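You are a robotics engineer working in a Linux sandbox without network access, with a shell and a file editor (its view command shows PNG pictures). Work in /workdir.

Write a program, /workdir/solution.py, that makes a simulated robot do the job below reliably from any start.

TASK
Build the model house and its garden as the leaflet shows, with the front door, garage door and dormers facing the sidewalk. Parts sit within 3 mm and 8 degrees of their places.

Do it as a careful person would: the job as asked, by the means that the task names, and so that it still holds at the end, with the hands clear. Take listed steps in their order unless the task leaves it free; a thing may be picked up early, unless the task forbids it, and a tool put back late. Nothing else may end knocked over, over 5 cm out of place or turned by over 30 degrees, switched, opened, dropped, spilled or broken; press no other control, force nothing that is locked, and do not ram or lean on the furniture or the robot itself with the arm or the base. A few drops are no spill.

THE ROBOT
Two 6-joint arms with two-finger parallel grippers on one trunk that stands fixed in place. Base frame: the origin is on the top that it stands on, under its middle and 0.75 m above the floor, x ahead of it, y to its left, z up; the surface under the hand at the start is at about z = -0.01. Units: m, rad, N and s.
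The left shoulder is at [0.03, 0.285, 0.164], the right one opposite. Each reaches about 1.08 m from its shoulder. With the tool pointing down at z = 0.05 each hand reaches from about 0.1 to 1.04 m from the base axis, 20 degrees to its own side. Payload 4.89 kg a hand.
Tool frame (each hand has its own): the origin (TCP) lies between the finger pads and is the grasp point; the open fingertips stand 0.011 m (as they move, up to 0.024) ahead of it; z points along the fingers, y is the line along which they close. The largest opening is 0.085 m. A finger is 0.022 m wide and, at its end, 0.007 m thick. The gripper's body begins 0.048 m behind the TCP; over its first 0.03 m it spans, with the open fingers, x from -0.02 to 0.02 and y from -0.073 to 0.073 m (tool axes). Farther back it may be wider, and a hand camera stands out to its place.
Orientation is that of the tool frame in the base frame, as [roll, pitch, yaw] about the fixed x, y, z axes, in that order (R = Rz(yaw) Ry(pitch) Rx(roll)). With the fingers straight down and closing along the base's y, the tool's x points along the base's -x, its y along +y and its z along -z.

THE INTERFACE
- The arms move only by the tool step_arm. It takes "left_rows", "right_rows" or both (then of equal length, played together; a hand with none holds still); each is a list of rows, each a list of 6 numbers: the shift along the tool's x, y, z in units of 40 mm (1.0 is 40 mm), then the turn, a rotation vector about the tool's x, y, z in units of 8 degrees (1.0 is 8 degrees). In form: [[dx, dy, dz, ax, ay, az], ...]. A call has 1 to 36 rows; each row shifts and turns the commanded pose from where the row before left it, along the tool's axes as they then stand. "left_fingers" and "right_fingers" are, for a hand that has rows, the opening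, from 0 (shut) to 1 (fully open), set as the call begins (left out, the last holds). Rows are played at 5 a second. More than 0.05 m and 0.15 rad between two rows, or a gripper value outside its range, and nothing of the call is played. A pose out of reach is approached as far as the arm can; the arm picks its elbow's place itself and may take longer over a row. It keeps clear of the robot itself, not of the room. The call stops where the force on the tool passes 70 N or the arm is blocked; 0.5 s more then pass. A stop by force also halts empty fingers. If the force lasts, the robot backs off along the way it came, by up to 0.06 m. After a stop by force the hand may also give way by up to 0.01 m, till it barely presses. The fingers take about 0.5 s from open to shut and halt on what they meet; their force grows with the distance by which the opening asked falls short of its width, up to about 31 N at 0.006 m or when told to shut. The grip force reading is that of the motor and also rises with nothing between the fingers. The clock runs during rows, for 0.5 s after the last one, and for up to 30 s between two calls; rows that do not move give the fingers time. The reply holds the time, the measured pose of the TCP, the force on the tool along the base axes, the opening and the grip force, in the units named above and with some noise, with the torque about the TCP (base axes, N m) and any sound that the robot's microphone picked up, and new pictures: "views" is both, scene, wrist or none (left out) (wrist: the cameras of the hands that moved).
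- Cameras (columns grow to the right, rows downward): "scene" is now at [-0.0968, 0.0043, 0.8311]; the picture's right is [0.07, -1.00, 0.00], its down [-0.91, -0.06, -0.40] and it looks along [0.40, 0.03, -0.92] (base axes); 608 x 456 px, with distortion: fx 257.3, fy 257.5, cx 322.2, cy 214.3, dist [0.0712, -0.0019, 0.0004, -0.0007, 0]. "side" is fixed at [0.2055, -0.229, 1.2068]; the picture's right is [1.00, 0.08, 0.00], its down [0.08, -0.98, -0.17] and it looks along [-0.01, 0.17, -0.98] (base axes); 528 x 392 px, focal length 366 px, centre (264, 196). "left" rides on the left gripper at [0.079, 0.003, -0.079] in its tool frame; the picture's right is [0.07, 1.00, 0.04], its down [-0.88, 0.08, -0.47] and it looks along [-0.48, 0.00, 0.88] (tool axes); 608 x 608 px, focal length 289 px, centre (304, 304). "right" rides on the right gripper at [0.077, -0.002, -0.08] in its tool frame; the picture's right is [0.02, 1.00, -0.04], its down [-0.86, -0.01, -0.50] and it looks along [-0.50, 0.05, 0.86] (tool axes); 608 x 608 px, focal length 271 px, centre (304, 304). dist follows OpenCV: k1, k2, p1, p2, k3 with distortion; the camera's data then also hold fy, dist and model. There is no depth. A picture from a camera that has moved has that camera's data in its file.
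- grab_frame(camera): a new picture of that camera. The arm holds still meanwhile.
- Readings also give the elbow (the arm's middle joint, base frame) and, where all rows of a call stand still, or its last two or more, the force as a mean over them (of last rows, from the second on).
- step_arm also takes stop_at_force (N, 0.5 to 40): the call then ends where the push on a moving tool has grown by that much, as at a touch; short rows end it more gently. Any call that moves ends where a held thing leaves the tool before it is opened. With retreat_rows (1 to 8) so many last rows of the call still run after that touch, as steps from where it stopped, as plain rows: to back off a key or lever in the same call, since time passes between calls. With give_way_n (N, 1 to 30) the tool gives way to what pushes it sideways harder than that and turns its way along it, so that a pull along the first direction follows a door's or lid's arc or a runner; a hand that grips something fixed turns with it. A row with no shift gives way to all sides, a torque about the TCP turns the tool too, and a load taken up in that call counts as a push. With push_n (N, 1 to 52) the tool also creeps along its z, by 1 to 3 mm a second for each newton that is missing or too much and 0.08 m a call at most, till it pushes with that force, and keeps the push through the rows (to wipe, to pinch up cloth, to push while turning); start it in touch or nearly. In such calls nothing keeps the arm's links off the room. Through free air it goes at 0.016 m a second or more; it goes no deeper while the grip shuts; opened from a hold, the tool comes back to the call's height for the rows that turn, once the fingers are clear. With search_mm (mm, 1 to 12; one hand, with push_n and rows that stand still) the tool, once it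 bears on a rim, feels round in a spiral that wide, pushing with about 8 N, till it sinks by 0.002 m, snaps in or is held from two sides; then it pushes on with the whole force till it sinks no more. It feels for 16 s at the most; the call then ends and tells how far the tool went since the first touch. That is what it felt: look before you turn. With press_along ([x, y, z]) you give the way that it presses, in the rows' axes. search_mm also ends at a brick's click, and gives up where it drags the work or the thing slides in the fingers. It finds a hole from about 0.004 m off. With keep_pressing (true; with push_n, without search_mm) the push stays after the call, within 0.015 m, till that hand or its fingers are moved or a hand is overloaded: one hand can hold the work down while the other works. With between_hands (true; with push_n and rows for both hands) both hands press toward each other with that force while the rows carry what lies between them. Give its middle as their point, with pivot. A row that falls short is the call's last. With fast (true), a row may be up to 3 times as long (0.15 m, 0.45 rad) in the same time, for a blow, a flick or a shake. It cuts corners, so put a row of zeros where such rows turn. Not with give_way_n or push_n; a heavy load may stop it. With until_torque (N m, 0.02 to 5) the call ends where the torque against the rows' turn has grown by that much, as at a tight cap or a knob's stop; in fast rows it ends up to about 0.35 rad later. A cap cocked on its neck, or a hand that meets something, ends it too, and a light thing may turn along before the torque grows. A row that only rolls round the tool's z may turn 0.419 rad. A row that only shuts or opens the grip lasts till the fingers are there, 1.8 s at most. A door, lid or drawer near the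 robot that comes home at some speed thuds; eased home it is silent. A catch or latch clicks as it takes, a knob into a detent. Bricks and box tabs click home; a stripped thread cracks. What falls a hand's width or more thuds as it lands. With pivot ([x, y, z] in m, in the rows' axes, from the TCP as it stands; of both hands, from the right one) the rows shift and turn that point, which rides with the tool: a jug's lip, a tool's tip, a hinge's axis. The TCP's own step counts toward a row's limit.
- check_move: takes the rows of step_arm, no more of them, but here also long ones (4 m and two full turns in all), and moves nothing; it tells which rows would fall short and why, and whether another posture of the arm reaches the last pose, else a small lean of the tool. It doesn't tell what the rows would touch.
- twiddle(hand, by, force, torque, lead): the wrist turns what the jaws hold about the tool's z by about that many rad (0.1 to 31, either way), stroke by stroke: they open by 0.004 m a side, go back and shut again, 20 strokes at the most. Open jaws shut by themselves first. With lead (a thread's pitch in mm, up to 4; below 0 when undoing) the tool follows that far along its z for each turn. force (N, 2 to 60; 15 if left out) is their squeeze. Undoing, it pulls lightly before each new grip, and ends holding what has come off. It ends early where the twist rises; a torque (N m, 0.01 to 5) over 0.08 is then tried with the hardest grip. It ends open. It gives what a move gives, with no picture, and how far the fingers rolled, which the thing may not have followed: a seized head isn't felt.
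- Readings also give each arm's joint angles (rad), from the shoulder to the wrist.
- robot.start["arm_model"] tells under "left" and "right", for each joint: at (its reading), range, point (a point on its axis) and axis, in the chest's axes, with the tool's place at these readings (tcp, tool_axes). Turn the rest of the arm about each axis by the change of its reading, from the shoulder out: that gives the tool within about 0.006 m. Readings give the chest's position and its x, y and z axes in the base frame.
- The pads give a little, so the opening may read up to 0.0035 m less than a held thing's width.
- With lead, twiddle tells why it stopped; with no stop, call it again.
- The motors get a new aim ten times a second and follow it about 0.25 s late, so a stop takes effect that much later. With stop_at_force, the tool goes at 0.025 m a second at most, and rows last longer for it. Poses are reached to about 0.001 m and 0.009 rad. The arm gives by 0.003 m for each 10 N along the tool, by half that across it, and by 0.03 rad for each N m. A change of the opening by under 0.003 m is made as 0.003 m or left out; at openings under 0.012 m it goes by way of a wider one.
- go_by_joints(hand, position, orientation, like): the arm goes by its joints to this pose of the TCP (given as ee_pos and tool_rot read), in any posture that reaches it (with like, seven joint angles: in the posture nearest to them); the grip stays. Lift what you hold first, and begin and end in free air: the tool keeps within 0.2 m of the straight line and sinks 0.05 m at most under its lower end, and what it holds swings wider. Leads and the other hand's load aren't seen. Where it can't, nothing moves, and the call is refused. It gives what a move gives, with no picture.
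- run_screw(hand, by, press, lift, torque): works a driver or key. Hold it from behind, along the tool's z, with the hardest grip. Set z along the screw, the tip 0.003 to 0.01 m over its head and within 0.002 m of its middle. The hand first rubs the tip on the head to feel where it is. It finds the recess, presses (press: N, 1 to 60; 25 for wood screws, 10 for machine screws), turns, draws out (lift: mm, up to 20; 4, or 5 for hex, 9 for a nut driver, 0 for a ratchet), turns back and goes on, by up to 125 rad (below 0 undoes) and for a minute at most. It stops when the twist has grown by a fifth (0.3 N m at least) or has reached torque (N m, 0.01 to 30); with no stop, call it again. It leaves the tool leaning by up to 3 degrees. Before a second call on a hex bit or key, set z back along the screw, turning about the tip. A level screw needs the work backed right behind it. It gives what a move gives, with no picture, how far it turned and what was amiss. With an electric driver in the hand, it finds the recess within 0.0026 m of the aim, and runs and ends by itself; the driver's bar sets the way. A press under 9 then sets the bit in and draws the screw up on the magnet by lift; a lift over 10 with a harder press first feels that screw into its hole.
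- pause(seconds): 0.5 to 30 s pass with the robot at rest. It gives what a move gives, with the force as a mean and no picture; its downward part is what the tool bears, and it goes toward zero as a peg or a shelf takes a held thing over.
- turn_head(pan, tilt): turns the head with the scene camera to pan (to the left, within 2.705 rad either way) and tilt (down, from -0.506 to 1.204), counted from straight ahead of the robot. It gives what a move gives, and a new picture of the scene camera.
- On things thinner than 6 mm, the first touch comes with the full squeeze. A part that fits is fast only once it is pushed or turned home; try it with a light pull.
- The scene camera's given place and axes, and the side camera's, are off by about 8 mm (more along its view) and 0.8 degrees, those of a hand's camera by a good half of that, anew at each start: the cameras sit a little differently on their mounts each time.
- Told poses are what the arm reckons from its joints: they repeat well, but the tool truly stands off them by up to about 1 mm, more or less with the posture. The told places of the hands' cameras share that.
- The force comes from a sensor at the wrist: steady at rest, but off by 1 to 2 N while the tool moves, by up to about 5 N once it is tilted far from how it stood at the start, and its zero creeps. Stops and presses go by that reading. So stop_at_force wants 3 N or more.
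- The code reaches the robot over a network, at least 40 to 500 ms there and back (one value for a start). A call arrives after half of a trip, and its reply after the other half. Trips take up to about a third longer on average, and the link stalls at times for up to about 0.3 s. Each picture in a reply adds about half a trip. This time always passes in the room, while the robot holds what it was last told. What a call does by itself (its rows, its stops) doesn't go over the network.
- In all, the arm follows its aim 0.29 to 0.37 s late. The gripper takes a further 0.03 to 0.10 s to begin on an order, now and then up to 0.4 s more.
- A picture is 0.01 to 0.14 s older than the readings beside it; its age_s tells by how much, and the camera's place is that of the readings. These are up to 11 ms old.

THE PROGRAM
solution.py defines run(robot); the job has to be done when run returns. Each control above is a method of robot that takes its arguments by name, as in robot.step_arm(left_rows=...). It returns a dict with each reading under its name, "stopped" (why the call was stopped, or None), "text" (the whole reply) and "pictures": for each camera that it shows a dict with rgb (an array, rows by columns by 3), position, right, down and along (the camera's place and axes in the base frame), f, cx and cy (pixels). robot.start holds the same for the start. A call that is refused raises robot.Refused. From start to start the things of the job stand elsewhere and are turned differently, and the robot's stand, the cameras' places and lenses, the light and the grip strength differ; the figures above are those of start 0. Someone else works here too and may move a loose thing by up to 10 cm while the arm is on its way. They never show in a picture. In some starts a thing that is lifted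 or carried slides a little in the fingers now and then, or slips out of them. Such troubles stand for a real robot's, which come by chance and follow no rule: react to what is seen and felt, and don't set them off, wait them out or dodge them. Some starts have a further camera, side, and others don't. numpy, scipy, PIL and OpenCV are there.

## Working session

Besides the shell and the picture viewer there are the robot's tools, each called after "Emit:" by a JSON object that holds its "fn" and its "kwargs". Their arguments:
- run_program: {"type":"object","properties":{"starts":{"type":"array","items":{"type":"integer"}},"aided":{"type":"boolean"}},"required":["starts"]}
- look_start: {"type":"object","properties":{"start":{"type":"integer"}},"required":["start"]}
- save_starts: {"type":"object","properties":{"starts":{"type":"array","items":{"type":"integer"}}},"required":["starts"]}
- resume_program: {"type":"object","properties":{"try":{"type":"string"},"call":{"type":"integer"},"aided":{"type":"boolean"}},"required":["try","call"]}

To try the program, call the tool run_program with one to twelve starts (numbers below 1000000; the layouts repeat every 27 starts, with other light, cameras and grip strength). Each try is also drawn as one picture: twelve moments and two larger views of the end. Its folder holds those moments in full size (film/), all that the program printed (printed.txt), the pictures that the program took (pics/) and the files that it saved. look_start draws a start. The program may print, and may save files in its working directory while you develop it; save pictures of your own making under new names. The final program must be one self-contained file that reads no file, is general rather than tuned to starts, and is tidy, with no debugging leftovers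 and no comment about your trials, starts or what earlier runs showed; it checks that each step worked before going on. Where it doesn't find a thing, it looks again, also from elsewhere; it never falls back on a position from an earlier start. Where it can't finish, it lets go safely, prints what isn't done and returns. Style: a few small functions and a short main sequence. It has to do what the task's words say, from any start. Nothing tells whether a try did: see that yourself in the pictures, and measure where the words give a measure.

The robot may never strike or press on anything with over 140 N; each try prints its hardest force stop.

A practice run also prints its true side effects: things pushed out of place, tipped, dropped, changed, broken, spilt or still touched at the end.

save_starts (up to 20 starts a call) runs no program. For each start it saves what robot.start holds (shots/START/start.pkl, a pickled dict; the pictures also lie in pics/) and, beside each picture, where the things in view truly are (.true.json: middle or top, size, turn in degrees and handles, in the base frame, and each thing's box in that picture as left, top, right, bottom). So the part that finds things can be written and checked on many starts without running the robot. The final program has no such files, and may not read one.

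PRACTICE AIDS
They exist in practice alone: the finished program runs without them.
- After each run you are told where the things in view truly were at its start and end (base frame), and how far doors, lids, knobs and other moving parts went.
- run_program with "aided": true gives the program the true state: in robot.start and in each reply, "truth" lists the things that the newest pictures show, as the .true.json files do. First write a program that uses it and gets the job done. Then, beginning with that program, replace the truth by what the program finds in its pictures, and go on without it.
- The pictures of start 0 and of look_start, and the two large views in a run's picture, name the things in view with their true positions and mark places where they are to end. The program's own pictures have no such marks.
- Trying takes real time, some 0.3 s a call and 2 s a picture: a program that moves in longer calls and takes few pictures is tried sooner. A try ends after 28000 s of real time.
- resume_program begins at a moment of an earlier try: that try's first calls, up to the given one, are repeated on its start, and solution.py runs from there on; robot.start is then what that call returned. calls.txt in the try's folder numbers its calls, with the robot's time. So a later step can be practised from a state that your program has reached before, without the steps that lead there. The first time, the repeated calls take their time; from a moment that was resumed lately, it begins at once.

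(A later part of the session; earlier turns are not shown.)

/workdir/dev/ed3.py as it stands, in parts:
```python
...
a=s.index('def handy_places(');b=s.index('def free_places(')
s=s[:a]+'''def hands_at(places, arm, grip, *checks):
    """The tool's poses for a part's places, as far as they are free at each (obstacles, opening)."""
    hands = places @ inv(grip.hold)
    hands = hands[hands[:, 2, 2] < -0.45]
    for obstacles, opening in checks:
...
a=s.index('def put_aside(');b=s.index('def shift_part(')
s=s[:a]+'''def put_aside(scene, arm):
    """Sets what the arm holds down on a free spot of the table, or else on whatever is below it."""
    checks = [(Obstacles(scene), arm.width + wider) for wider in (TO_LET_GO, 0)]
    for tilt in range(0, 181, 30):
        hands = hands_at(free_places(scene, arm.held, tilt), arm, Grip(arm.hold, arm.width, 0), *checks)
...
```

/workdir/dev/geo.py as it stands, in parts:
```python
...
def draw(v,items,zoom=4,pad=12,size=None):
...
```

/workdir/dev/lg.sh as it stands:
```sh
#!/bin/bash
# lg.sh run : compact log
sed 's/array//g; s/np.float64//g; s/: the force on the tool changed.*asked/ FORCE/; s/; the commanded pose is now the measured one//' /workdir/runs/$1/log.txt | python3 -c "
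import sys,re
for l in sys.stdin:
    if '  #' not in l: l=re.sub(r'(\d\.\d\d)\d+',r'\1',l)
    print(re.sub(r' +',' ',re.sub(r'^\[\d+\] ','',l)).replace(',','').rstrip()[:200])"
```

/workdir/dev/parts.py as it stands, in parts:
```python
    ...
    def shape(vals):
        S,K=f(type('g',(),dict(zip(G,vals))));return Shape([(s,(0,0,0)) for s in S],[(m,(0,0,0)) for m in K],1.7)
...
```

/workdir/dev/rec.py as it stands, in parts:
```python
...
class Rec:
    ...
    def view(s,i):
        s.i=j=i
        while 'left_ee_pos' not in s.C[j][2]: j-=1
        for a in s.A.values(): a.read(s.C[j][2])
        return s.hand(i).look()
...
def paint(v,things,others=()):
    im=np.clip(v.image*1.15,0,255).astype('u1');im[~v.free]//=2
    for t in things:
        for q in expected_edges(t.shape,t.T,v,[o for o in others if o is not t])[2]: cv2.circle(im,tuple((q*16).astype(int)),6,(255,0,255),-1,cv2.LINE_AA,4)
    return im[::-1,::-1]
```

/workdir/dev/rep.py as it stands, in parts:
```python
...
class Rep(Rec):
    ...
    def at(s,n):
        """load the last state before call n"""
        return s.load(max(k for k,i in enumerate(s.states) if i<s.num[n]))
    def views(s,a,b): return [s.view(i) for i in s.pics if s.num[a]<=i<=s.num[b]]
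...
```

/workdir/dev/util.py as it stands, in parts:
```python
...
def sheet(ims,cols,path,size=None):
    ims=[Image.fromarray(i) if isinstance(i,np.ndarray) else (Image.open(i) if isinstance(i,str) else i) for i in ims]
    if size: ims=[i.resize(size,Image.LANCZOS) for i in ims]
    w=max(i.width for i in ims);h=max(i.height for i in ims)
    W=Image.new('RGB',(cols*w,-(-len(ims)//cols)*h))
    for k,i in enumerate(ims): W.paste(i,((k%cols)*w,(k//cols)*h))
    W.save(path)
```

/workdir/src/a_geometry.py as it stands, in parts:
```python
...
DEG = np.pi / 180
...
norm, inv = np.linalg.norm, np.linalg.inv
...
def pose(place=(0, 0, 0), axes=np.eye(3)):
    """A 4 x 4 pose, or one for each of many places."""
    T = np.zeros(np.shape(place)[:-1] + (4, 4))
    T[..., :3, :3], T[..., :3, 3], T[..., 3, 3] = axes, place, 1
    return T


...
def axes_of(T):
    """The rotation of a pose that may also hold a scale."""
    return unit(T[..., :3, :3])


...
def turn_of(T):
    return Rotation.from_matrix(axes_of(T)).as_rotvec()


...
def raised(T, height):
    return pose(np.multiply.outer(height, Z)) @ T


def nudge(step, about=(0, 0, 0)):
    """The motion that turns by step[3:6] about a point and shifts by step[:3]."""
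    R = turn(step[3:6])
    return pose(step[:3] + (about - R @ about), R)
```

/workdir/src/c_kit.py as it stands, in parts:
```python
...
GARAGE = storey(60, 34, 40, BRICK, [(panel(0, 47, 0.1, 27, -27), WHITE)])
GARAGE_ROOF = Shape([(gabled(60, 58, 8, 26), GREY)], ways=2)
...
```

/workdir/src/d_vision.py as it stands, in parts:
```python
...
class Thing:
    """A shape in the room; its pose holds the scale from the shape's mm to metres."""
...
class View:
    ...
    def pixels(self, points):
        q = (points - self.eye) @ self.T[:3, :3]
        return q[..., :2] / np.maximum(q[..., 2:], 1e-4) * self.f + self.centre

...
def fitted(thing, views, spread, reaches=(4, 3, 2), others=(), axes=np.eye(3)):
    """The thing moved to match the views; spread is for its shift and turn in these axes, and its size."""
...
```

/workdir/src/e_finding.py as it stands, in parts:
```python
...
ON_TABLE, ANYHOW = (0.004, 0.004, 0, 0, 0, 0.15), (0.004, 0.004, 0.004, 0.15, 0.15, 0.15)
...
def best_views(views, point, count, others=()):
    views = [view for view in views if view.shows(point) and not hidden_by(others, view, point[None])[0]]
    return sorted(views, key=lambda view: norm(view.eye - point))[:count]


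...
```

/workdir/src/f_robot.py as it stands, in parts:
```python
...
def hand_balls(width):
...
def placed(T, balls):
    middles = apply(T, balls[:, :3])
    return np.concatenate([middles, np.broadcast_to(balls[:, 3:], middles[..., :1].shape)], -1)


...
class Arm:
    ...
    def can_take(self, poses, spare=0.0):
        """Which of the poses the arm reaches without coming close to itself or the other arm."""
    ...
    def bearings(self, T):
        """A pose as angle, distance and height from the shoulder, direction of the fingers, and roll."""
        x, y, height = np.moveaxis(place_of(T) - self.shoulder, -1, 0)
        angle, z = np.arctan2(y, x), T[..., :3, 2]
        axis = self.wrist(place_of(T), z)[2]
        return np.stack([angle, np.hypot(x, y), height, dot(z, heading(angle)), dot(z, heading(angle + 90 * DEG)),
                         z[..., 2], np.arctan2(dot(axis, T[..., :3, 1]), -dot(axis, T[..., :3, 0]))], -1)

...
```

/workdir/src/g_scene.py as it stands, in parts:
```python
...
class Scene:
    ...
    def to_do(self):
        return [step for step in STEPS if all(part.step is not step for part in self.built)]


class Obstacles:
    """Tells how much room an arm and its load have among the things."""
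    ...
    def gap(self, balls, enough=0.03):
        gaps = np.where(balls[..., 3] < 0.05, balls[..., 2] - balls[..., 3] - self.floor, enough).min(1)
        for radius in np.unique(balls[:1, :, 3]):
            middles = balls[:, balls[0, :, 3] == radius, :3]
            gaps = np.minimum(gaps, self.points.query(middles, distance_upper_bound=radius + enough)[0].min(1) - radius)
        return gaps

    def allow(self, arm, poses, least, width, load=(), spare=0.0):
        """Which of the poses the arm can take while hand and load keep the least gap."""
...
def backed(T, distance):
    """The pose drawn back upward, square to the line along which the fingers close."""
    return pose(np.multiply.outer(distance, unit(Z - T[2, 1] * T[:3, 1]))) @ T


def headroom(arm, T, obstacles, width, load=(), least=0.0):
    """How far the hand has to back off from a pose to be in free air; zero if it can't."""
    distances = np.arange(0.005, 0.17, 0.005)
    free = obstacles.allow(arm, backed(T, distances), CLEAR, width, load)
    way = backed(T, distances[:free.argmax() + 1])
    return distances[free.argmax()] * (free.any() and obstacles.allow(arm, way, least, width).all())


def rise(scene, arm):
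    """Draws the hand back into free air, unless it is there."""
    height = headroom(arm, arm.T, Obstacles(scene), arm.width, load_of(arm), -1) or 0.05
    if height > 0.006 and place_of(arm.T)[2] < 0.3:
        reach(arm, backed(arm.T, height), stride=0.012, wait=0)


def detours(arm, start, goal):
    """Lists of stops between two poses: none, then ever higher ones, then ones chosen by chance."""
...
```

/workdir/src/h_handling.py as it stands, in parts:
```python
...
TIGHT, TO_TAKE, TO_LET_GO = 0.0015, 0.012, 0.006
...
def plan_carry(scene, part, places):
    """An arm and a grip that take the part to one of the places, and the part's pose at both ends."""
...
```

```bash
cd /workdir/dev; cat > q.py <<'EOF'
from rep import *
r=Rep('011_start1');r.at(449);sc=r.scene
g=[t for t in sc.built if t.shape in(GARAGE,)][0]
def crop(v,p,rad=70):
    c=v.pixels(p);z=400/(2*rad);M=np.array([[z,0,-(c[0]-rad)*z],[0,z,-(c[1]-rad)*z]])
    return np.clip(cv2.warpAffine(v.image,M,(400,400),flags=cv2.INTER_CUBIC)*1.2,0,255).astype('u1')[::-1,::-1]
N=[n for n in range(333,458) if r.num[n] in r.pics and abs(r.view(r.num[n]).pixels(g.middle)-304).max()<330]
print(N)
N=[n for n in N if n in(333,369,372,375,384,393,405,411,420,426,455,457)]
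print(N)
sheet([crop(r.view(r.num[n]),g.middle) for n in N],4,'../view/a.png',(300,300))
EOF
python3 q.py; ls ../runs/011_start1/film
```

```text
[333, 339, 341, 343, 355, 357, 359, 369, 372, 375, 384, 387, 390, 393, 420, 426, 428, 430, 432, 441, 444, 447, 449, 451, 453, 455, 457]
[333, 369, 372, 375, 384, 393, 420, 426, 455, 457]
00_0s.png
01_107s.png
02_180s.png
03_402s.png
04_629s.png
05_1090s.png
06_1343s.png
07_1855s.png
08_2338s.png
09_3253s.png
10_3824s.png
11_4378s.png
```

View /workdir/view/a.png

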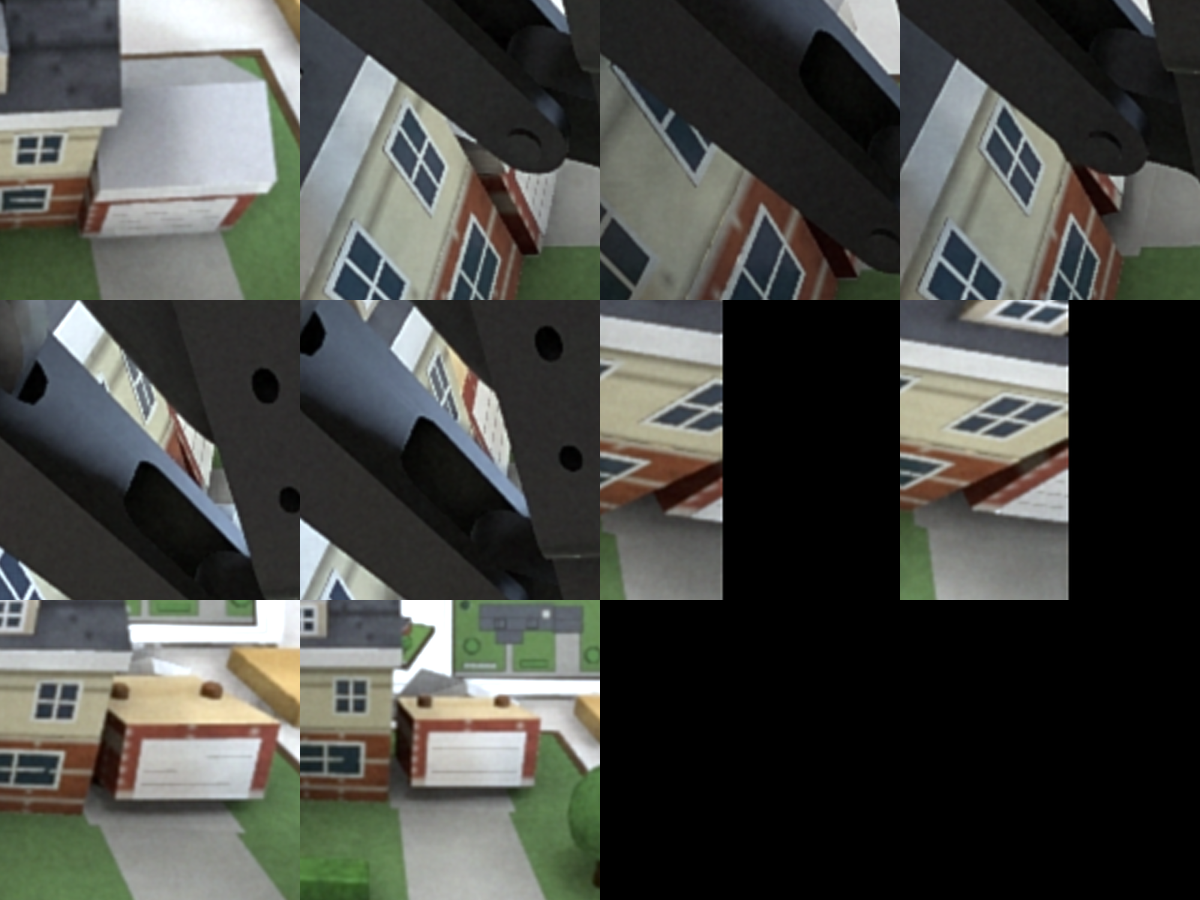

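```bash
cd /workdir/dev; cat > q.py <<'EOF'
from rep import *
r=Rep('011_start1');r.at(449);sc=r.scene
g=[t for t in sc.built if t.shape in(GARAGE,)][0];sc.built=[t for t in sc.built if t.shape not in(GARAGE,GARAGE_ROOF)]
V=best_views(r.views(449,500),g.top,8,sc.built)
best=None
for dz in (5,10,15):
  for tl in (-20,-10,0,10):
    t=Thing(GARAGE,nudge(np.r_[dz*1e-3*Z,tl*DEG*axes_of(g.T)[:,0]],g.middle)@g.T)
    f=fitted(t,V,ANYHOW,(8,6,4,3,2),sc.built)
    if best is None or f.score>best.score: best=f
print(best.score,(best.middle-g.middle)@axes_of(g.T)*1e3,turn_of(inv(g.T)@best.T)/DEG)
W=r.views(369,375)
sheet([paint(v,[]) for v in W]+[np.array(draw(v,[(GARAGE,best.T)],size=608,pad=40)) for v in V[:6:2]],3,'../view/a.png',(450,450))
for n in (371,373,374): print(r.C[r.num[n]][2]['text'][:420].replace('\n',' | '))
EOF
python3 q.py
```

```text
0.5491476129348893 [0.098 8.633 6.091] [-9.716 -0.863  4.315]
time: 1106.6 | left_ee_pos: [0.2623, -0.0075, 0.0431] | left_tool_rot: [-3.133, -0.002, 1.766] | left_force: [-1.2, -0.4, 1.0] | left_wrist_torque: [0.06, -0.2, 0.0] | left_width: 0.0135 | left_grip_force: 21.3 | left_joint angles: [0.838, 0.222, 0.0, 2.192, 2.41, 1.564, -0.536] | left_elbow: [0.117, 0.346, 0.579] | right_ee_pos: [-0.3081, -0.7277, 0.3537] | right_tool_rot: [3.141, -0.002, 0.696] | right_force: [-0.1, -0.2, -0.3] | right_wr
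time: 1109.5 | left_ee_pos: [0.2622, -0.0074, 0.043] | left_tool_rot: [3.141, 0.0, 1.768] | left_force: [-1.2, 0.3, 0.7] | left_mean force: [-1.28, -0.02, 0.68] | left_wrist_torque: [-0.03, -0.19, 0.0] | left_width: 0.0201 | left_grip_force: 0.0 | left_joint angles: [0.843, 0.222, 0.0, 2.196, 2.417, 1.571, -0.532] | left_elbow: [0.117, 0.346, 0.579] | right_ee_pos: [-0.3081, -0.7277, 0.3537] | right_tool_rot: [3.141, -0.002, 0.696] | right_
time: 1111.6 | left_ee_pos: [0.2622, -0.0074, 0.0733] | left_tool_rot: [3.141, 0.0, 1.768] | left_force: [-1.6, -0.2, -0.1] | left_wrist_torque: [0.04, -0.23, -0.01] | left_width: 0.0201 | left_grip_force: 0.0 | left_joint angles: [0.843, 0.161, 0.0, 2.164, 2.325, 1.571, -0.532] | left_elbow: [0.0999, 0.3649, 0.584] | right_ee_pos: [-0.3081, -0.7277, 0.3537] | right_tool_rot: [3.141, -0.002, 0.696] | right_force: [0.1, 0.1, -0.2] | right_wr
```

View /workdir/view/a.png

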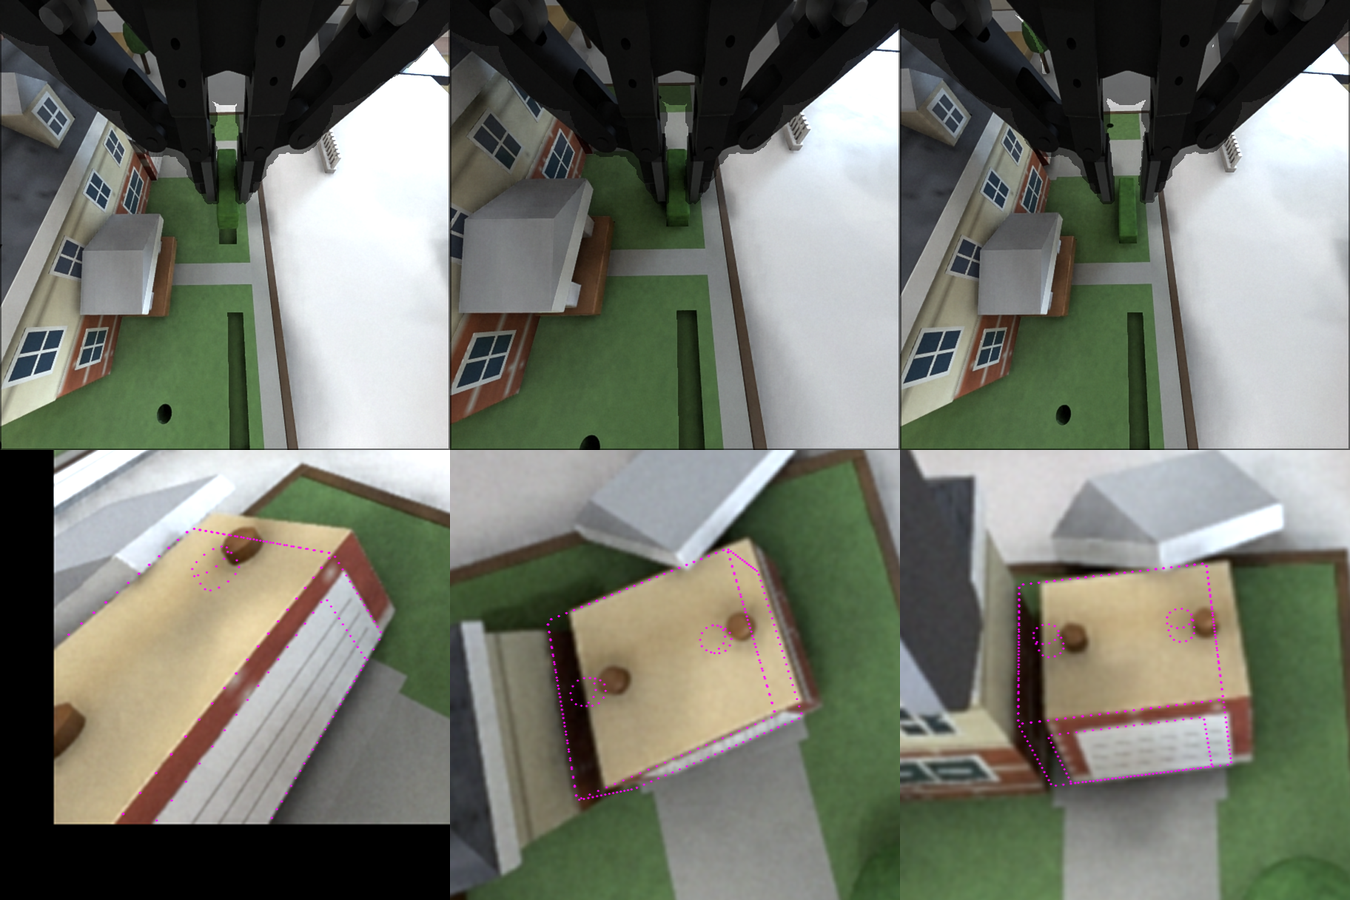

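```bash
cd /workdir/dev; bash lg.sh 011_start1 | awk '/^ #/{n=$1} !/^ #/{print n,$0}' | sed -n '/SETBACK a part isn/,$p' | grep -v "^#[0-9]* hold\|False [0-9] \|\[\]$" | awk '!($2=="again" && $6>0.36)' | cut -c1-170 | head -40
```

```text
#457 SETBACK a part isn't in its place
#503 found 18 False [('GARAGE' (0.89) ([379.11 -60.97 40.65]) ([-0.01 -0.17 0.98]))]
#564 ===== garage
#566 hover 0.81 [ 0.12 -0.69 0. ]
#569 gripped 0.67 [-1.48 -0.48 0.36] 53.1 53.1
#573 TOUCH garage 0 left 137.73 off [ 0.46 -0.11 135.45] seat [ 0.15 0.19 -0.06] x [ 0.96 0.00 -0.25] right
#576 TOUCH garage 1 left 14.13 off [-2.40 0.28 13.90 ] seat [ 0.03 0.06 -0.00] x [ 0.96 -0.00 -0.26] right
#579 TOUCH garage 2 left -4.01 off [-0.46 -1.12 -3.94] seat [ 0.28 0.1 -0.12] x [ 0.96 0.00 -0.27] right
#582 released 0.15 [ 0.19 -0.62 0.00]
#588 SETBACK a part isn't in its place
#604 found 0 False [('GARAGE_ROOF' (0.77) ([455.71 -51.72 24.33]) ([0.23 0.24 0.94]))]
#709 ===== garage
#709 SETBACK the garage wasn't found
#748 again DECK True 3 0.27 [-0.14 -0.62 -2.47] [-2.32 0.64 -0.34]
#748 found 18 False [('ROUND_TREE' (0.64) ([ 302.59 -122.34 35.58]) ([-0.01 -0.01 0.99])) ('COLUMN' (0.53) ([342.04 -64.10 39.73]) ([-0.19 -0.26  0.94]))]
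#813 found 18 False [('GARAGE_ROOF' (0.63) ([455.86  -51.53 24.34]) ([0.22 0.23 0.94]))]
#813 ===== porch deck
#813 SETBACK the porch deck wasn't found
#918 ===== porch deck
#918 SETBACK the porch deck wasn't found
#1026 ===== porch deck
#1026 SETBACK the porch deck wasn't found
#1123 ===== porch deck
#1123 SETBACK the porch deck wasn't found
#1232 ===== porch deck
#1232 SETBACK the porch deck wasn't found
#1348 ===== porch deck
#1348 SETBACK the porch deck wasn't found
```

```bash
cd /workdir/dev; bash lg.sh 011_start1 | grep -A22 "#569 " | cut -c1-170; cat > q.py <<'EOF'
from rep import *
r=Rep('011_start1');r.at(570);sc=r.scene
sheet([paint(v,[]) for v in r.views(573,586)],3,'../view/a.png',(420,420))
EOF
python3 q.py
```

```text
 #569 grab_frame {'camera': 'right'}
gripped 0.67 [-1.48 -0.48 0.36] 53.1 53.1
 #570 right 13 t 1740.3 [0.4061 -0.0596 0.1839] F [-0.9 -1.0 -1.1] w 0.0531
 #571 right 6 t 1742.5 [0.3699 -0.0633 0.1904] F [0.2 -1.1 -0.6] w 0.0531
 #572 right 6 t 1744.7 [0.3702 -0.064 0.1863] F [0.0 -0.7 -0.6] w 0.0531
 #573 grab_frame {'camera': 'right'}
hold ((0.78) ([-0.06  0.06 0.01]) ([ 0.00 -0.  0.01])) ((0.81) ([-0.03 0.07  -0.05]) ([-0.32 0.53 0.13 ]))
TOUCH garage 0 left 137.73 off [ 0.46 -0.11 135.45] seat [ 0.15 0.19 -0.06] x [ 0.96 0.00 -0.25] right
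 #574 right 36 t 1753.7 [0.3699 -0.0621 0.0689] F [0.2 -0.8 -0.2] w 0.0531
 #575 right 4 t 1755.7 [0.3702 -0.0618 0.0591] F [0.6 -1.0 0.4] w 0.0531 stopped in row 4 (right hand) FORCE; the commanded pose now lies on the row's line as far along a
 #576 grab_frame {'camera': 'right'}
hold SLID ((0.07) ([-0.00 0.01 0.00]) ([-0.00 0.  -0.00])) ((0.11) ([-2.02 0.08 -5.25]) ([ 0.09 0.45 -0.05]))
TOUCH garage 1 left 14.13 off [-2.40 0.28 13.90 ] seat [ 0.03 0.06 -0.00] x [ 0.96 -0.00 -0.26] right
 #577 right 12 t 1759.8 [0.3704 -0.0639 0.0547] F [1.2 -0.5 3.9] w 0.0531
 #578 right 15 t 1764.0 [0.3692 -0.0641 0.0431] F [-0.2 -0.7 1.3] w 0.0531 stopped in row 15 (right hand) FORCE; the commanded pose now lies on the row's line as far alon
 #579 grab_frame {'camera': 'right'}
hold SLID ((0.04) ([-0.00 -0.00 0.00]) ([-0.00 0.  -0.00])) ((0.05) ([ 0.46 -0.29 1.65]) ([-0.10 -0.84 0.01]))
TOUCH garage 2 left -4.01 off [-0.46 -1.12 -3.94] seat [ 0.28 0.1 -0.12] x [ 0.96 0.00 -0.27] right
 #580 right 5 t 1767.0 [0.3692 -0.0641 0.043] F [-0.2 -0.7 0.5] w 0.0591
 #581 right 6 t 1769.2 [0.3688 -0.063 0.088] F [0.3 -1.1 -0.2] w 0.0591
 #582 grab_frame {'camera': 'right'}
released 0.15 [ 0.19 -0.62 0.00]
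 #583 right 7 t 1772.5 [0.3705 -0.0741 0.197] F [0.0 -0.5 -0.4] w 0.0851
```

View /workdir/view/a.png

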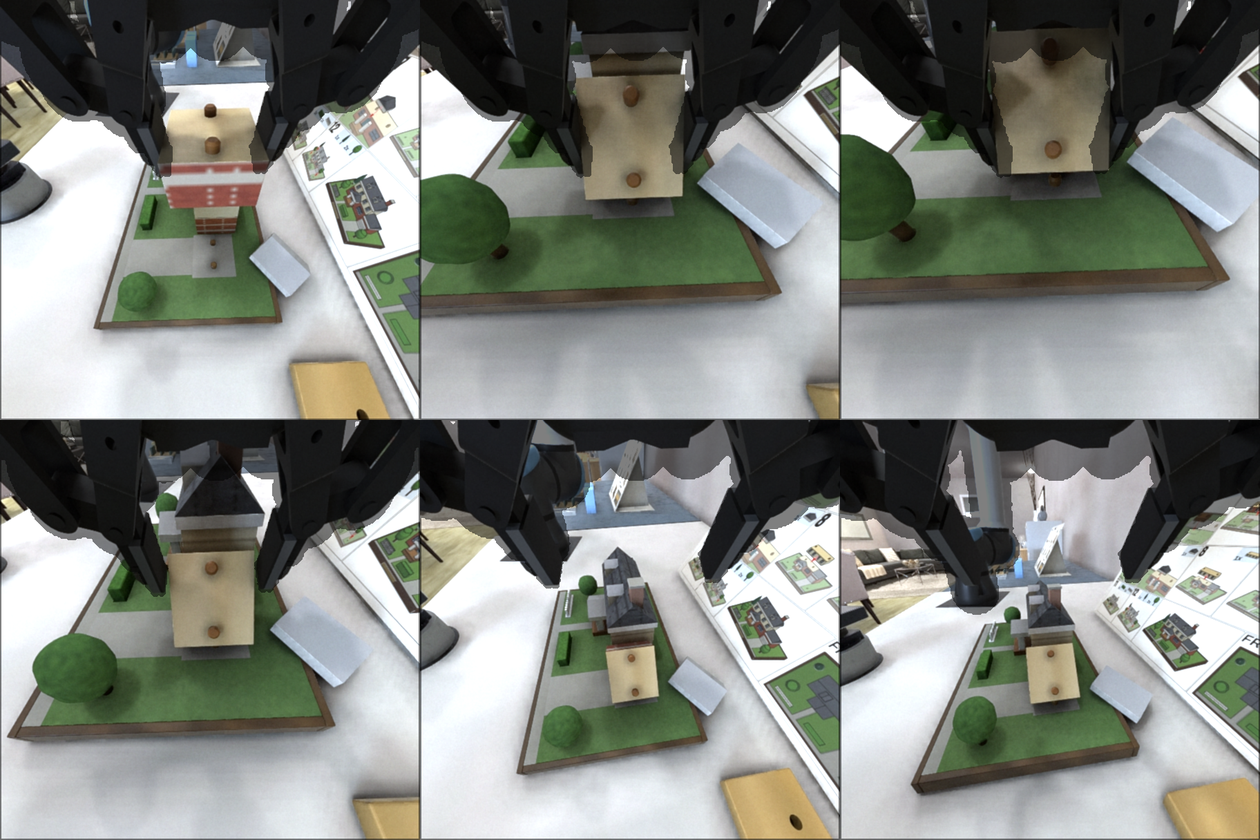

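```bash
cd /workdir/dev
bash lg.sh 011_start16 | grep -A42 -m1 "= right dormer" | cut -c1-190; for s in 16 26; do bash lg.sh 011_start$s | grep -E "TOUCH|SLID" | grep -v " 0 left" | awk '/TOUCH/{sub(/ off.*/,"");sub(/TOUCH /,"");printf "%s; ",$0;next}{print}' | cut -c1-1500; echo; done
```

```text
===== right dormer
 #330 left 33 t 940.2 [0.1991 -0.3923 0.0553] F [-0.2 0.4 -0.1] w 0.0359
 #331 grab_frame {'camera': 'left'}
hover 0.76 [0.31 0.12 0. ]
 #332 left 12 t 943.7 [0.1992 -0.3917 0.0347] F [-0.4 0.2 -0.1] w 0.0359
 #333 left 5 t 945.9 [0.1992 -0.3917 0.0346] F [-0.2 0.3 -0.1] w 0.0239
 #334 grab_frame {'camera': 'left'}
gripped 0.44 [ 0.01 -0.15 0.02] 23.90 23.8
 #335 left 5 t 948.0 [0.1991 -0.3914 0.0595] F [-0.3 0.1 -0.5] w 0.0239
 #336 left 36 t 956.6 [0.3376 -0.0647 0.2048] F [0.8 -0.5 -0.4] w 0.0236
 #337 left 1 t 957.6 [0.3376 -0.0648 0.2048] F [0.9 -1.1 -0.6] w 0.0236
 #338 left 5 t 959.4 [0.3368 -0.064 0.2016] F [1.0 -1.1 -0.7] w 0.0236
 #339 grab_frame {'camera': 'left'}
hold ((0.58) ([-0.00 -0.00 0.00 ]) ([-0.00 -0.  -0.01])) ((0.53) ([0.42 0.03  1.17]) ([-0.06 3.95 -0.01]))
TOUCH right dormer 0 left 60.75 off [-0.00 0.50 65.69 ] seat [-0.26 -0.71 -0.17] x [-0.00 -0.96 -0.25] left
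 #340 left 17 t 964.0 [0.3361 -0.0641 0.1683] F [0.6 -0.5 -0.4] w 0.0236
 #341 left 36 t 970.4 [0.3349 -0.0638 0.1452] F [0.9 -0.5 0.2] w 0.0236 stopped in row 29 (left hand) FORCE; the commanded pose now lies on the row's line as far along as the tool got"}
 #342 grab_frame {'camera': 'left'}
hold ((0.66) ([ 0.01 -0.02  -0.00]) ([-0.00 -0.  -0.00])) ((0.71) ([ 0.05 -0.03 0.16]) ([-0.01 2.08 -0.01]))
TOUCH right dormer 1 left 8.29 off [ 0.21 -0.89 8.96] seat [-0.38 -0.97 0.07] x [ 0.00 -0.96 -0.25] left
 #343 left 10 t 973.5 [0.3349 -0.0632 0.1471] F [0.8 -1.1 -0.3] w 0.0236
 #344 left 16 t 975.6 [0.3359 -0.0631 0.1448] F [1.5 -1.1 0.5] w 0.0236 stopped in row 7 (left hand) FORCE; the commanded pose now lies on the row's line as far along as the tool got"}
 #345 grab_frame {'camera': 'left'}
hold ((0.59) ([-0.01 -0.01 0.00]) ([0.  0.  0.00])) ((0.68) ([ 0.06 -0.02 0.22]) ([-0.04 2.55 0.01]))
TOUCH right dormer 2 left 8.13 off [-0.19 -0.28 8.79] seat [-0.41 -0.90 -0.22] x [ 0.00 -0.96 -0.26] left
 #346 left 9 t 978.6 [0.3357 -0.0641 0.1467] F [0.8 -0.6 -1.0] w 0.0236
 #347 left 16 t 980.5 [0.3358 -0.064 0.1448] F [1.5 -0.7 0.1] w 0.0236 stopped in row 7 (left hand) FORCE; the commanded pose now lies on the row's line as far along as the tool got"}
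 #348 grab_frame {'camera': 'left'}
hold ((0.59) ([ 0.00 -0.00 -0.00]) ([0.00 0.  0.00])) ((0.67) ([ 0.07  -0.01 0.24]) ([-0.05 2.47 0.02]))
TOUCH right dormer 3 left 8.1 off [ 0.44 -0.22 8.76] seat [-0.26 -0.90 -0.02] x [-0.00 -0.96 -0.26] left
 #349 left 10 t 983.7 [0.3366 -0.0631 0.147] F [1.0 -0.7 -0.7] w 0.0236
 #350 left 16 t 985.8 [0.3365 -0.0634 0.1445] F [1.1 -0.8 -0.3] w 0.0236 stopped in row 8 (left hand) FORCE; the commanded pose now lies on the row's line as far along as the tool got"}
 #351 grab_frame {'camera': 'left'}
hold ((0.63) ([-0.01 0.00 0.00]) ([0.00 0.  0.00])) ((0.69) ([0.06 0.00 0.20]) ([-0.07 2.34 0.03]))
TOUCH right dormer 4 left 7.74 off [-0.21 0.56 8.36] seat [-0.38 -0.72 -0.20] x [-0.00 -0.96 -0.25 ] left
 #352 left 10 t 989.0 [0.335 -0.0631 0.1463] F [0.5 -0.5 -0.7] w 0.0236
 #353 left 16 t 990.8 [0.3352 -0.0633 0.1449] F [1.5 -0.4 0.1] w 0.0236 stopped in row 6 (left hand) FORCE; the commanded pose now lies on the row's line as far along as the tool got"}
 #354 grab_frame {'camera': 'left'}
hold ((0.62) ([ 0.00 -0.00 -0.00]) ([-0.00 -0.  -0.00])) ((0.68) ([ 0.06 -0.01 0.21]) ([-0.03 2.50  0.02 ]))
TOUCH right dormer 5 left 8.12 off [-0.08 -1.00 8.78] seat [-0.54 -0.88 -0.11] x [ 0.00 -0.96 -0.26] left
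 #355 left 5 t 993.0 [0.3352 -0.0633 0.1449] F [1.1 -0.6 -0.5] w 0.03
 #356 left 4 t 994.6 [0.3348 -0.0634 0.1598] F [0.5 -0.6 -0.6] w 0.03
 #357 grab_frame {'camera': 'left'}
hold SLID ((0.21) ([ 0.00 -0.03 0.00]) ([-0.  0.  0.00])) ((0.71) ([0.05 0.00 2.55]) ([ 0.00 2.36 -0.06]))
porch deck 1 left 0.06; hold SLID ((0.21) ([-0.15 0.00 0.00]) ([-0.00 -0.00 -0.09])) ((0.9) ([ 0.13 -0.06 6.46]) ([ 0.04 -0.01 -0.13]))
ground floor 1 left 0.5; garage 1 left -0.12; garage roof 1 left 0.19; left column 1 left -0.22; right column 1 left -0.12; porch roof 1 left -0.26; upper floor 1 left 0.41; hold SLID ((0.41) ([-0.05  -0.02 0.00]) ([-0.00 0.00 -0.08])) ((0.82) ([0.07 0.08  2.57]) ([ 0.27 -0.59 0.01]))
main roof 1 left -0.16; chimney 1 left 0.66; left dormer 1 left 0.57; right dormer 1 left 8.29; right dormer 2 left 8.13; right dormer 3 left 8.1; right dormer 4 left 7.74; right dormer 5 left 8.12; hedge 1 left 2.27; hedge 2 left -0.57; 

porch deck 1 left 2.25; porch deck 2 left -0.34; hold SLID ((0.15) ([-0.02 -0.00 0. ]) ([-0.  -0.  -0.03])) ((0.61) ([0.15 0.10 6.74]) ([ 0.12 0.24 -0.18]))
ground floor 1 left 0.0; garage 1 left 0.07; hold SLID ((0.11) ([-0.00 0.00 -0. ]) ([-0.  0.  0.00])) ((0.92) ([0.07 0.02 5.50]) ([ 0.00 0.67  -0.00]))
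garage roof 1 left 0.35; left column 1 left 7.55; left column 2 left -0.28; hold SLID ((0.6) ([ 0.01 -0.00 0. ]) ([ 0.  -0.  -0.00])) ((0.81) ([-0.01 0.04 1.24]) ([-0.02 0.59  0.01]))
right column 1 left -0.34; porch roof 1 left -0.04; upper floor 1 left -0.09; main roof 1 left -0.07; chimney 1 left 17.6; chimney 2 left 0.4; left dormer 1 left 7.05; left dormer 2 left -0.02; right dormer 1 left 8.27; right dormer 2 left 7.2; right dormer 3 left -0.12; hedge 1 left 2.7; hedge 2 left -0.02; fence 1 left 6.79; fence 2 left 2.92; fence 2 left 2.91; fence 3 left 3.02; fence 4 left 2.88; fence 5 left 2.91; hold SLID ((0.41) ([ 0.00 0.02 -0. ]) ([-0.  -0.  -0.00])) ((0.6) ([0.11 0.16 1.76]) ([ 0.10 1.80  -0.00]))
cypress 1 left 10.57; cypress 2 left 10.64; cypress 3 left 12.09; hold SLID ((0.6) ([ 0.01 -0.02 -0.00]) ([-0. -0. -0.])) ((0.75) ([ 0.02 -0.09 0.45]) ([-0.10 -0.57 0.01 ]))
cypress 4 left 10.11; cypress 5 left 7.03; cypress 2 left 11.69; cypress 3 left 11.61; cypress 4 left -0.31; left round tree 1 left -0.24; right round tree 1 left 0.03; 
Traceback (most recent call last):
  File "<string>", line 5, in <module>
    print(re.sub(r' +',' ',re.sub(r'^\[\d+\] ','',l)).replace(',','').rstrip()[:200])
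    ~~~~~^^^^^^^^^^^^^^^^^^^^^^^^^^^^^^^^^^^^^^^^^^^^^^^^^^^^^^^^^^^^^^^^^^^^^^^^^^^^
BrokenPipeError: [Errno 32] Broken pipe
```

```bash
cd /workdir/dev; bash lg.sh 011_start16 2>/dev/null| grep -A2 -m1 "#357 "| cut -c1-200; bash lg.sh 011_start16 2>/dev/null| grep -A16 -m1 "= fence" | cut -c1-200;  bash lg.sh 011_start16 | grep -E "DORMER True|FENCE|found.*DORMER" | cut -c1-170| head -12; for s in 1 26; do bash lg.sh 011_start$s | grep -B1 -E "TOUCH.*(dormer|fence) [012]" | grep -v "^--" | sed 's/ seat.*//; s/hold ((\([0-9.]*\)).*((/hold \1 ((/' | paste - - ; done
```

```text
 #357 grab_frame {'camera': 'left'}
released 0.43 [-0.47 -0.43 0.01]
===== hedge
===== fence
SETBACK no free way was found
 #379 right 8 t 1064.5 [0.2619 -0.0607 0.1346] F [0.1 0.0 1.0] w 0.0213
 #380 right 7 t 1066.8 [0.2289 -0.0326 0.1643] F [1.1 0.3 0.5] w 0.0847
 #381 grab_frame {'camera': 'right'}
 #382 right 6 t 1069.0 [0.2771 0.0429 0.164] F [0.6 0.3 0.5] w 0.0847
 #383 grab_frame {'camera': 'right'}
 #384 right 8 t 1071.7 [0.1414 0.0161 0.1657] F [1.2 0.8 0.5] w 0.0847
 #385 grab_frame {'camera': 'right'}
 #386 right 8 t 1074.4 [0.2313 -0.1153 0.1643] F [0.2 1.1 0.7] w 0.0847
 #387 grab_frame {'camera': 'right'}
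 #388 right 10 t 1077.4 [0.3278 0.1155 0.1656] F [0.3 0.3 0.4] w 0.0847
 #389 grab_frame {'camera': 'right'}
 #390 right 8 t 1080.1 [0.3747 -0.0292 0.1652] F [0.3 1.0 0.3] w 0.0847
 #391 grab_frame {'camera': 'right'}
 #392 right 14 t 1084.0 [0.3886 -0.1213 0.1704] F [0.6 0.2 3.1] w 0.0847
 #393 grab_frame {'camera': 'right'}
again DORMER True 6 0.48 [-2.81 0.67 -3.92 ] [ 0.78 14.96 -1.26]
again DORMER True 5 0.71 [-0.50 1.10 0. ] [-0. 0. 0.73]
again DORMER True 7 0.67 [-0.57 1.10 0. ] [ 0. -0. 0.71]
again FENCE False 7 0.64 [0.49 0.19 0. ] [0. 0. 0.25]
again DORMER True 7 0.67 [-0.57 1.10 0. ] [ 0. -0. 0.71]
again FENCE False 6 0.65 [ 0.27 -0.07 0. ] [ 0. -0. -0.19]
again FENCE False 7 0.63 [ 0.23 -0.16 0. ] [ 0. 0. -0.19]
again FENCE False 7 0.63 [ 0.23 -0.16 0. ] [ 0. 0. -0.19]
again DORMER True 6 0.69 [-0.13 1.13 0. ] [ 0. -0. 1.37]
again FENCE False 5 0.62 [0.36 0.12 0. ] [ 0. 0. -0.02]
again DORMER True 3 0.76 [-0.56 1.19 0. ] [-0. -0. 0.97]
again FENCE False 7 0.67 [0.32 0.01 0. ] [-0. 0. -0.00]
hold 0.69 ((0.68) ([-0.00 -0.00 0.03]) ([ 0.06 -0.08  -0.10]))	TOUCH left dormer 0 left 46.0 off [ 0.62 0.60 45.24]
hold 0.79 ((0.78) ([-0.01 -0.01 -0.00]) ([ 0.06 -0.23 -0.10]))	TOUCH left dormer 1 left 26.2 off [-0.55 -0.98 25.76]
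hold 0.66 ((0.66) ([-0.01 -0.01 0.00]) ([ 0.10 -0.34 -0.07]))	TOUCH left dormer 2 left 26.96 off [-0.15 0.02 26.51]
hold 0.61 ((0.48) ([ 0.53  -0.43 1.08]) ([-0.07 4.15 -0.10 ]))	TOUCH right dormer 0 left 61.2 off [ 0.15 0.57 60.18]
hold SLID ((0.23) ([-0.00 0.00 0.00 ]) ([ 0.00 -0.  0.00 ])) ((0.46) ([-0.43  0.01 -1.52]) ([-0.01 -0.19 0.09]))	TOUCH right dormer 1 left 0.87 off [-0.27 -0.25 0.85]
hold 0.74 ((0.71) ([-0.02 -0.00 -0.09]) ([ 0.02 -1.40 -0.10]))	TOUCH fence 0 left 15.6 off [-1.01 0.80 15.34]
hold 0.87 ((0.87) ([ 0.02 0.03 -0.09]) ([ 0.04 -0.29 -0.01]))	TOUCH fence 1 left 3.42 off [ 0.33 -0.30 3.36]
hold 0.83 ((0.83) ([-0.02 -0.01  -0.14]) ([ 0.02  -0.54 0.04 ]))	TOUCH fence 2 left -0.02 off [-0.16 -0.18 -0.01]
hold 0.82 ((0.82) ([-0.03 0.09 -0.06]) ([-0.07 -0.22 0.07]))	TOUCH left dormer 0 left 41.74 off [-0.76 0.80 44.67]
hold 0.75 ((0.75) ([-0.06 0.04 -0.10]) ([-0.01 -0.56 0.07]))	TOUCH left dormer 1 left 7.05 off [-0.02 -0.05 7.54]
hold 0.73 ((0.69) ([-0.12 0.04 -0.23]) ([-0.07 -1.34 0.05]))	TOUCH left dormer 2 left -0.02 off [-0.08 -0.27 -0.01]
hold 0.8 ((0.8) ([-0.04 0.03 -0.07]) ([ 0.01 -0.30 0.14 ]))	TOUCH right dormer 0 left 60.83 off [-0.28 1.42 65.10]
hold 0.82 ((0.82) ([-0.04 0.01 -0.06]) ([-0.00 -0.21 0.01]))	TOUCH right dormer 1 left 8.27 off [-0.18 -1.56 8.84]
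hold 0.78 ((0.78) ([-0.01 0.00 -0.03]) ([-0.03 -0.25 0.08]))	TOUCH right dormer 2 left 7.2 off [-0.41 0.27 7.70]
hold 0.65 ((0.79) ([ 0.08 -0.06 3.07]) ([-0.01  -0.11 0.07]))	TOUCH fence 0 left 18.5 off [-0.23 -0.31 19.8 ]
hold 0.7 ((0.82) ([ 0.10 -0.02 3.10]) ([-0.07 -0.00 0.02]))	TOUCH fence 1 left 6.79 off [0.62 0.39 7.27 ]
hold 0.72 ((0.8) ([ 0.06  -0.04 3.02]) ([-0.02 -0.27 0.00]))	TOUCH fence 2 left 2.92 off [-0.14 -0.15 3.12 ]
hold 0.7 ((0.8) ([ 0.08 -0.03  3.02 ]) ([-0.02 -0.12 0.02]))	TOUCH fence 2 left 2.91 off [-0.28 -0.43 3.11]
```

```bash
cd /workdir/dev; cat > q.py <<'EOF'
from rep import *
for run,n,name in (('011_start1',334,'hedge'),('011_start16',379,'fence')):
    r=Rep(run);r.at(n);sc=r.scene;st=sc.to_do()[0]
    part=[t for t in sc.loose if t.shape is st.shape][0]
    arm,g,a,b=plan_carry(sc,part,sc.built[0].T@pose(st.seat)@st.shape.turns)
    o=Obstacles(sc);w=g.width+TO_TAKE;H=a@inv(g.hold);h=headroom(arm,H,o,w);goal=backed(H,h)
    print(st.name,arm.name,g.cost,h,arm.bearings(arm.T),arm.bearings(goal),arm.width,w)
    print('up',arm.can_take(raised(goal,np.arange(0,.2,.02)))*1)
    for stops in list(detours(arm,arm.T,goal))[:5]:
        way=arm.way([*stops,goal],.047)
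        print(''.join('K' if not k else 'g' if gp<.0105 else 'L' if not al else '.' for k,gp,al in zip(arm.can_take(way),o.gap(placed(way,hand_balls(max(w,arm.width)))),o.allow(arm,way,-1,w))))
EOF
python3 q.py; cat ../runs/011_*/log.txt | python3 -c "
import sys,re
for l in sys.stdin:
    if '] hold' in l:
        v=[float(x) for x in re.findall(r'-?\d+\.\d*',l)]
        if 1.03<v[7]/max(v[0],.01)<1.3: print(v[0],v[7],round(v[7]/v[0],2),[round(x,1) for x in v[8:]])
"
```

```text
hedge left 0.20881130540110646 0.030000000000000002 [ 2.448  0.48   0.191  0.002  0.006 -1.     0.283] [-1.354  0.855 -0.104  0.     0.    -1.     1.735] 0.064 0.0254
up [1 1 1 1 1 1 1 1 1 0]
................................ggggggggggLLLLLLLLgggggggggggggg.gg......
..................................ggggggggggLLLLLLLLggggggggg.KKKKKKKKKKKKKKKKK.....
........................................................KKKKKKKKK.....
..................................ggggggggggLLLLLLLLgggggggKKKKKKKKKKKKKKKKKKKK.....
.......................................................KKKKKKKKKK.....
fence right 1.1037380578296077 0.025 [ 1.059  0.413 -0.095 -0.004 -0.003 -1.    -0.749] [-0.027  0.584 -0.121  0.259  0.01  -0.966 -0.292] 0.0213 0.08639999999999999
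up [1 1 1 1 1 1 1 1 1 1]
ggggggggggggggg..
ggggggggggg.gggggg.....
ggggggggggggg......gg......
gggggggggg..gggggg......
ggggggggg..g.......gg.......
0.3 0.32 1.07 [-0.0, 0.0, -0.5, -0.0, -0.0, -0.2]
0.7 0.73 1.04 [0.2, -0.0, -0.0, 0.0, -0.0, -0.0]
0.74 0.82 1.11 [0.2, 0.0, -0.3, 0.1, 0.3, -0.1]
0.52 0.54 1.04 [-0.1, 0.0, 0.2, -0.0, -0.8, -0.1]
0.68 0.73 1.07 [0.1, 0.1, 0.3, -0.0, 0.8, 0.0]
0.7 0.77 1.1 [-0.0, -0.1, 0.6, 0.0, 1.0, -0.0]
0.34 0.39 1.15 [-0.0, -0.0, 0.6, 0.0, 0.8, -0.0]
0.59 0.61 1.03 [-0.1, 0.1, 0.5, 0.1, -1.7, 0.2]
0.33 0.34 1.03 [0.0, 0.1, 0.6, -0.0, -1.1, -0.0]
0.44 0.46 1.05 [-0.0, 0.0, -0.1, 0.2, -1.0, 0.0]
0.78 0.81 1.04 [-0.0, 0.1, -0.1, -0.3, 0.5, 0.1]
0.04 0.05 1.25 [0.5, -0.3, 1.7, -0.1, -0.8, 0.0]
0.64 0.66 1.03 [0.1, -0.1, 0.4, -0.0, -2.0, 0.0]
0.5 0.57 1.14 [-0.0, -0.1, 0.2, 0.1, -0.9, 0.1]
0.74 0.83 1.12 [-0.1, 0.2, 0.4, -0.1, 0.8, 0.0]
0.71 0.75 1.06 [0.0, -0.1, -0.6, -0.1, -0.1, 0.2]
0.66 0.72 1.09 [0.0, -0.2, -0.5, -0.2, -0.2, 0.2]
0.68 0.75 1.1 [0.2, 0.0, 0.3, -0.0, 1.6, -0.0]
0.66 0.71 1.08 [0.1, -0.0, 0.2, -0.0, 2.1, -0.0]
0.59 0.68 1.15 [0.1, -0.0, 0.2, -0.0, 2.6, 0.0]
0.59 0.67 1.14 [0.1, -0.0, 0.2, -0.1, 2.5, 0.0]
0.63 0.69 1.1 [0.1, 0.0, 0.2, -0.1, 2.3, 0.0]
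0.62 0.68 1.1 [0.1, -0.0, 0.2, -0.0, 2.5, 0.0]
0.33 0.34 1.03 [0.1, 0.1, 0.8, -0.0, -0.8, 0.1]
0.51 0.54 1.06 [-0.0, -0.1, 0.1, 0.0, -0.5, 0.1]
0.79 0.82 1.04 [-0.0, -0.1, -0.3, 0.0, -0.3, -0.0]
0.62 0.7 1.13 [-0.0, -0.1, 0.0, 0.0, 1.5, -0.0]
0.59 0.61 1.03 [0.0, 0.0, -0.3, 0.0, 1.4, 0.1]
0.51 0.53 1.04 [0.1, 0.0, 0.7, -0.0, -0.8, -0.1]
0.5 0.53 1.06 [0.0, -0.1, 0.6, 0.1, -1.2, -0.3]
0.65 0.79 1.22 [0.1, -0.1, 3.1, -0.0, -0.1, 0.1]
0.7 0.82 1.17 [0.1, -0.0, 3.1, -0.1, -0.0, 0.0]
0.72 0.8 1.11 [0.1, -0.0, 3.0, -0.0, -0.3, 0.0]
0.7 0.8 1.14 [0.1, -0.0, 3.0, -0.0, -0.1, 0.0]
0.72 0.81 1.13 [0.1, -0.0, 3.1, -0.1, -0.0, -0.0]
0.66 0.8 1.21 [0.0, -0.0, 2.9, 0.0, -0.6, 0.1]
0.68 0.81 1.19 [0.1, -0.0, 3.0, -0.0, -0.3, 0.1]
0.63 0.75 1.19 [0.0, -0.1, 0.5, -0.2, -0.7, 0.0]
0.61 0.63 1.03 [-0.0, -0.1, 0.1, -0.0, 0.9, -0.0]
0.6 0.75 1.25 [0.0, -0.1, 0.5, -0.1, -0.6, 0.0]
```

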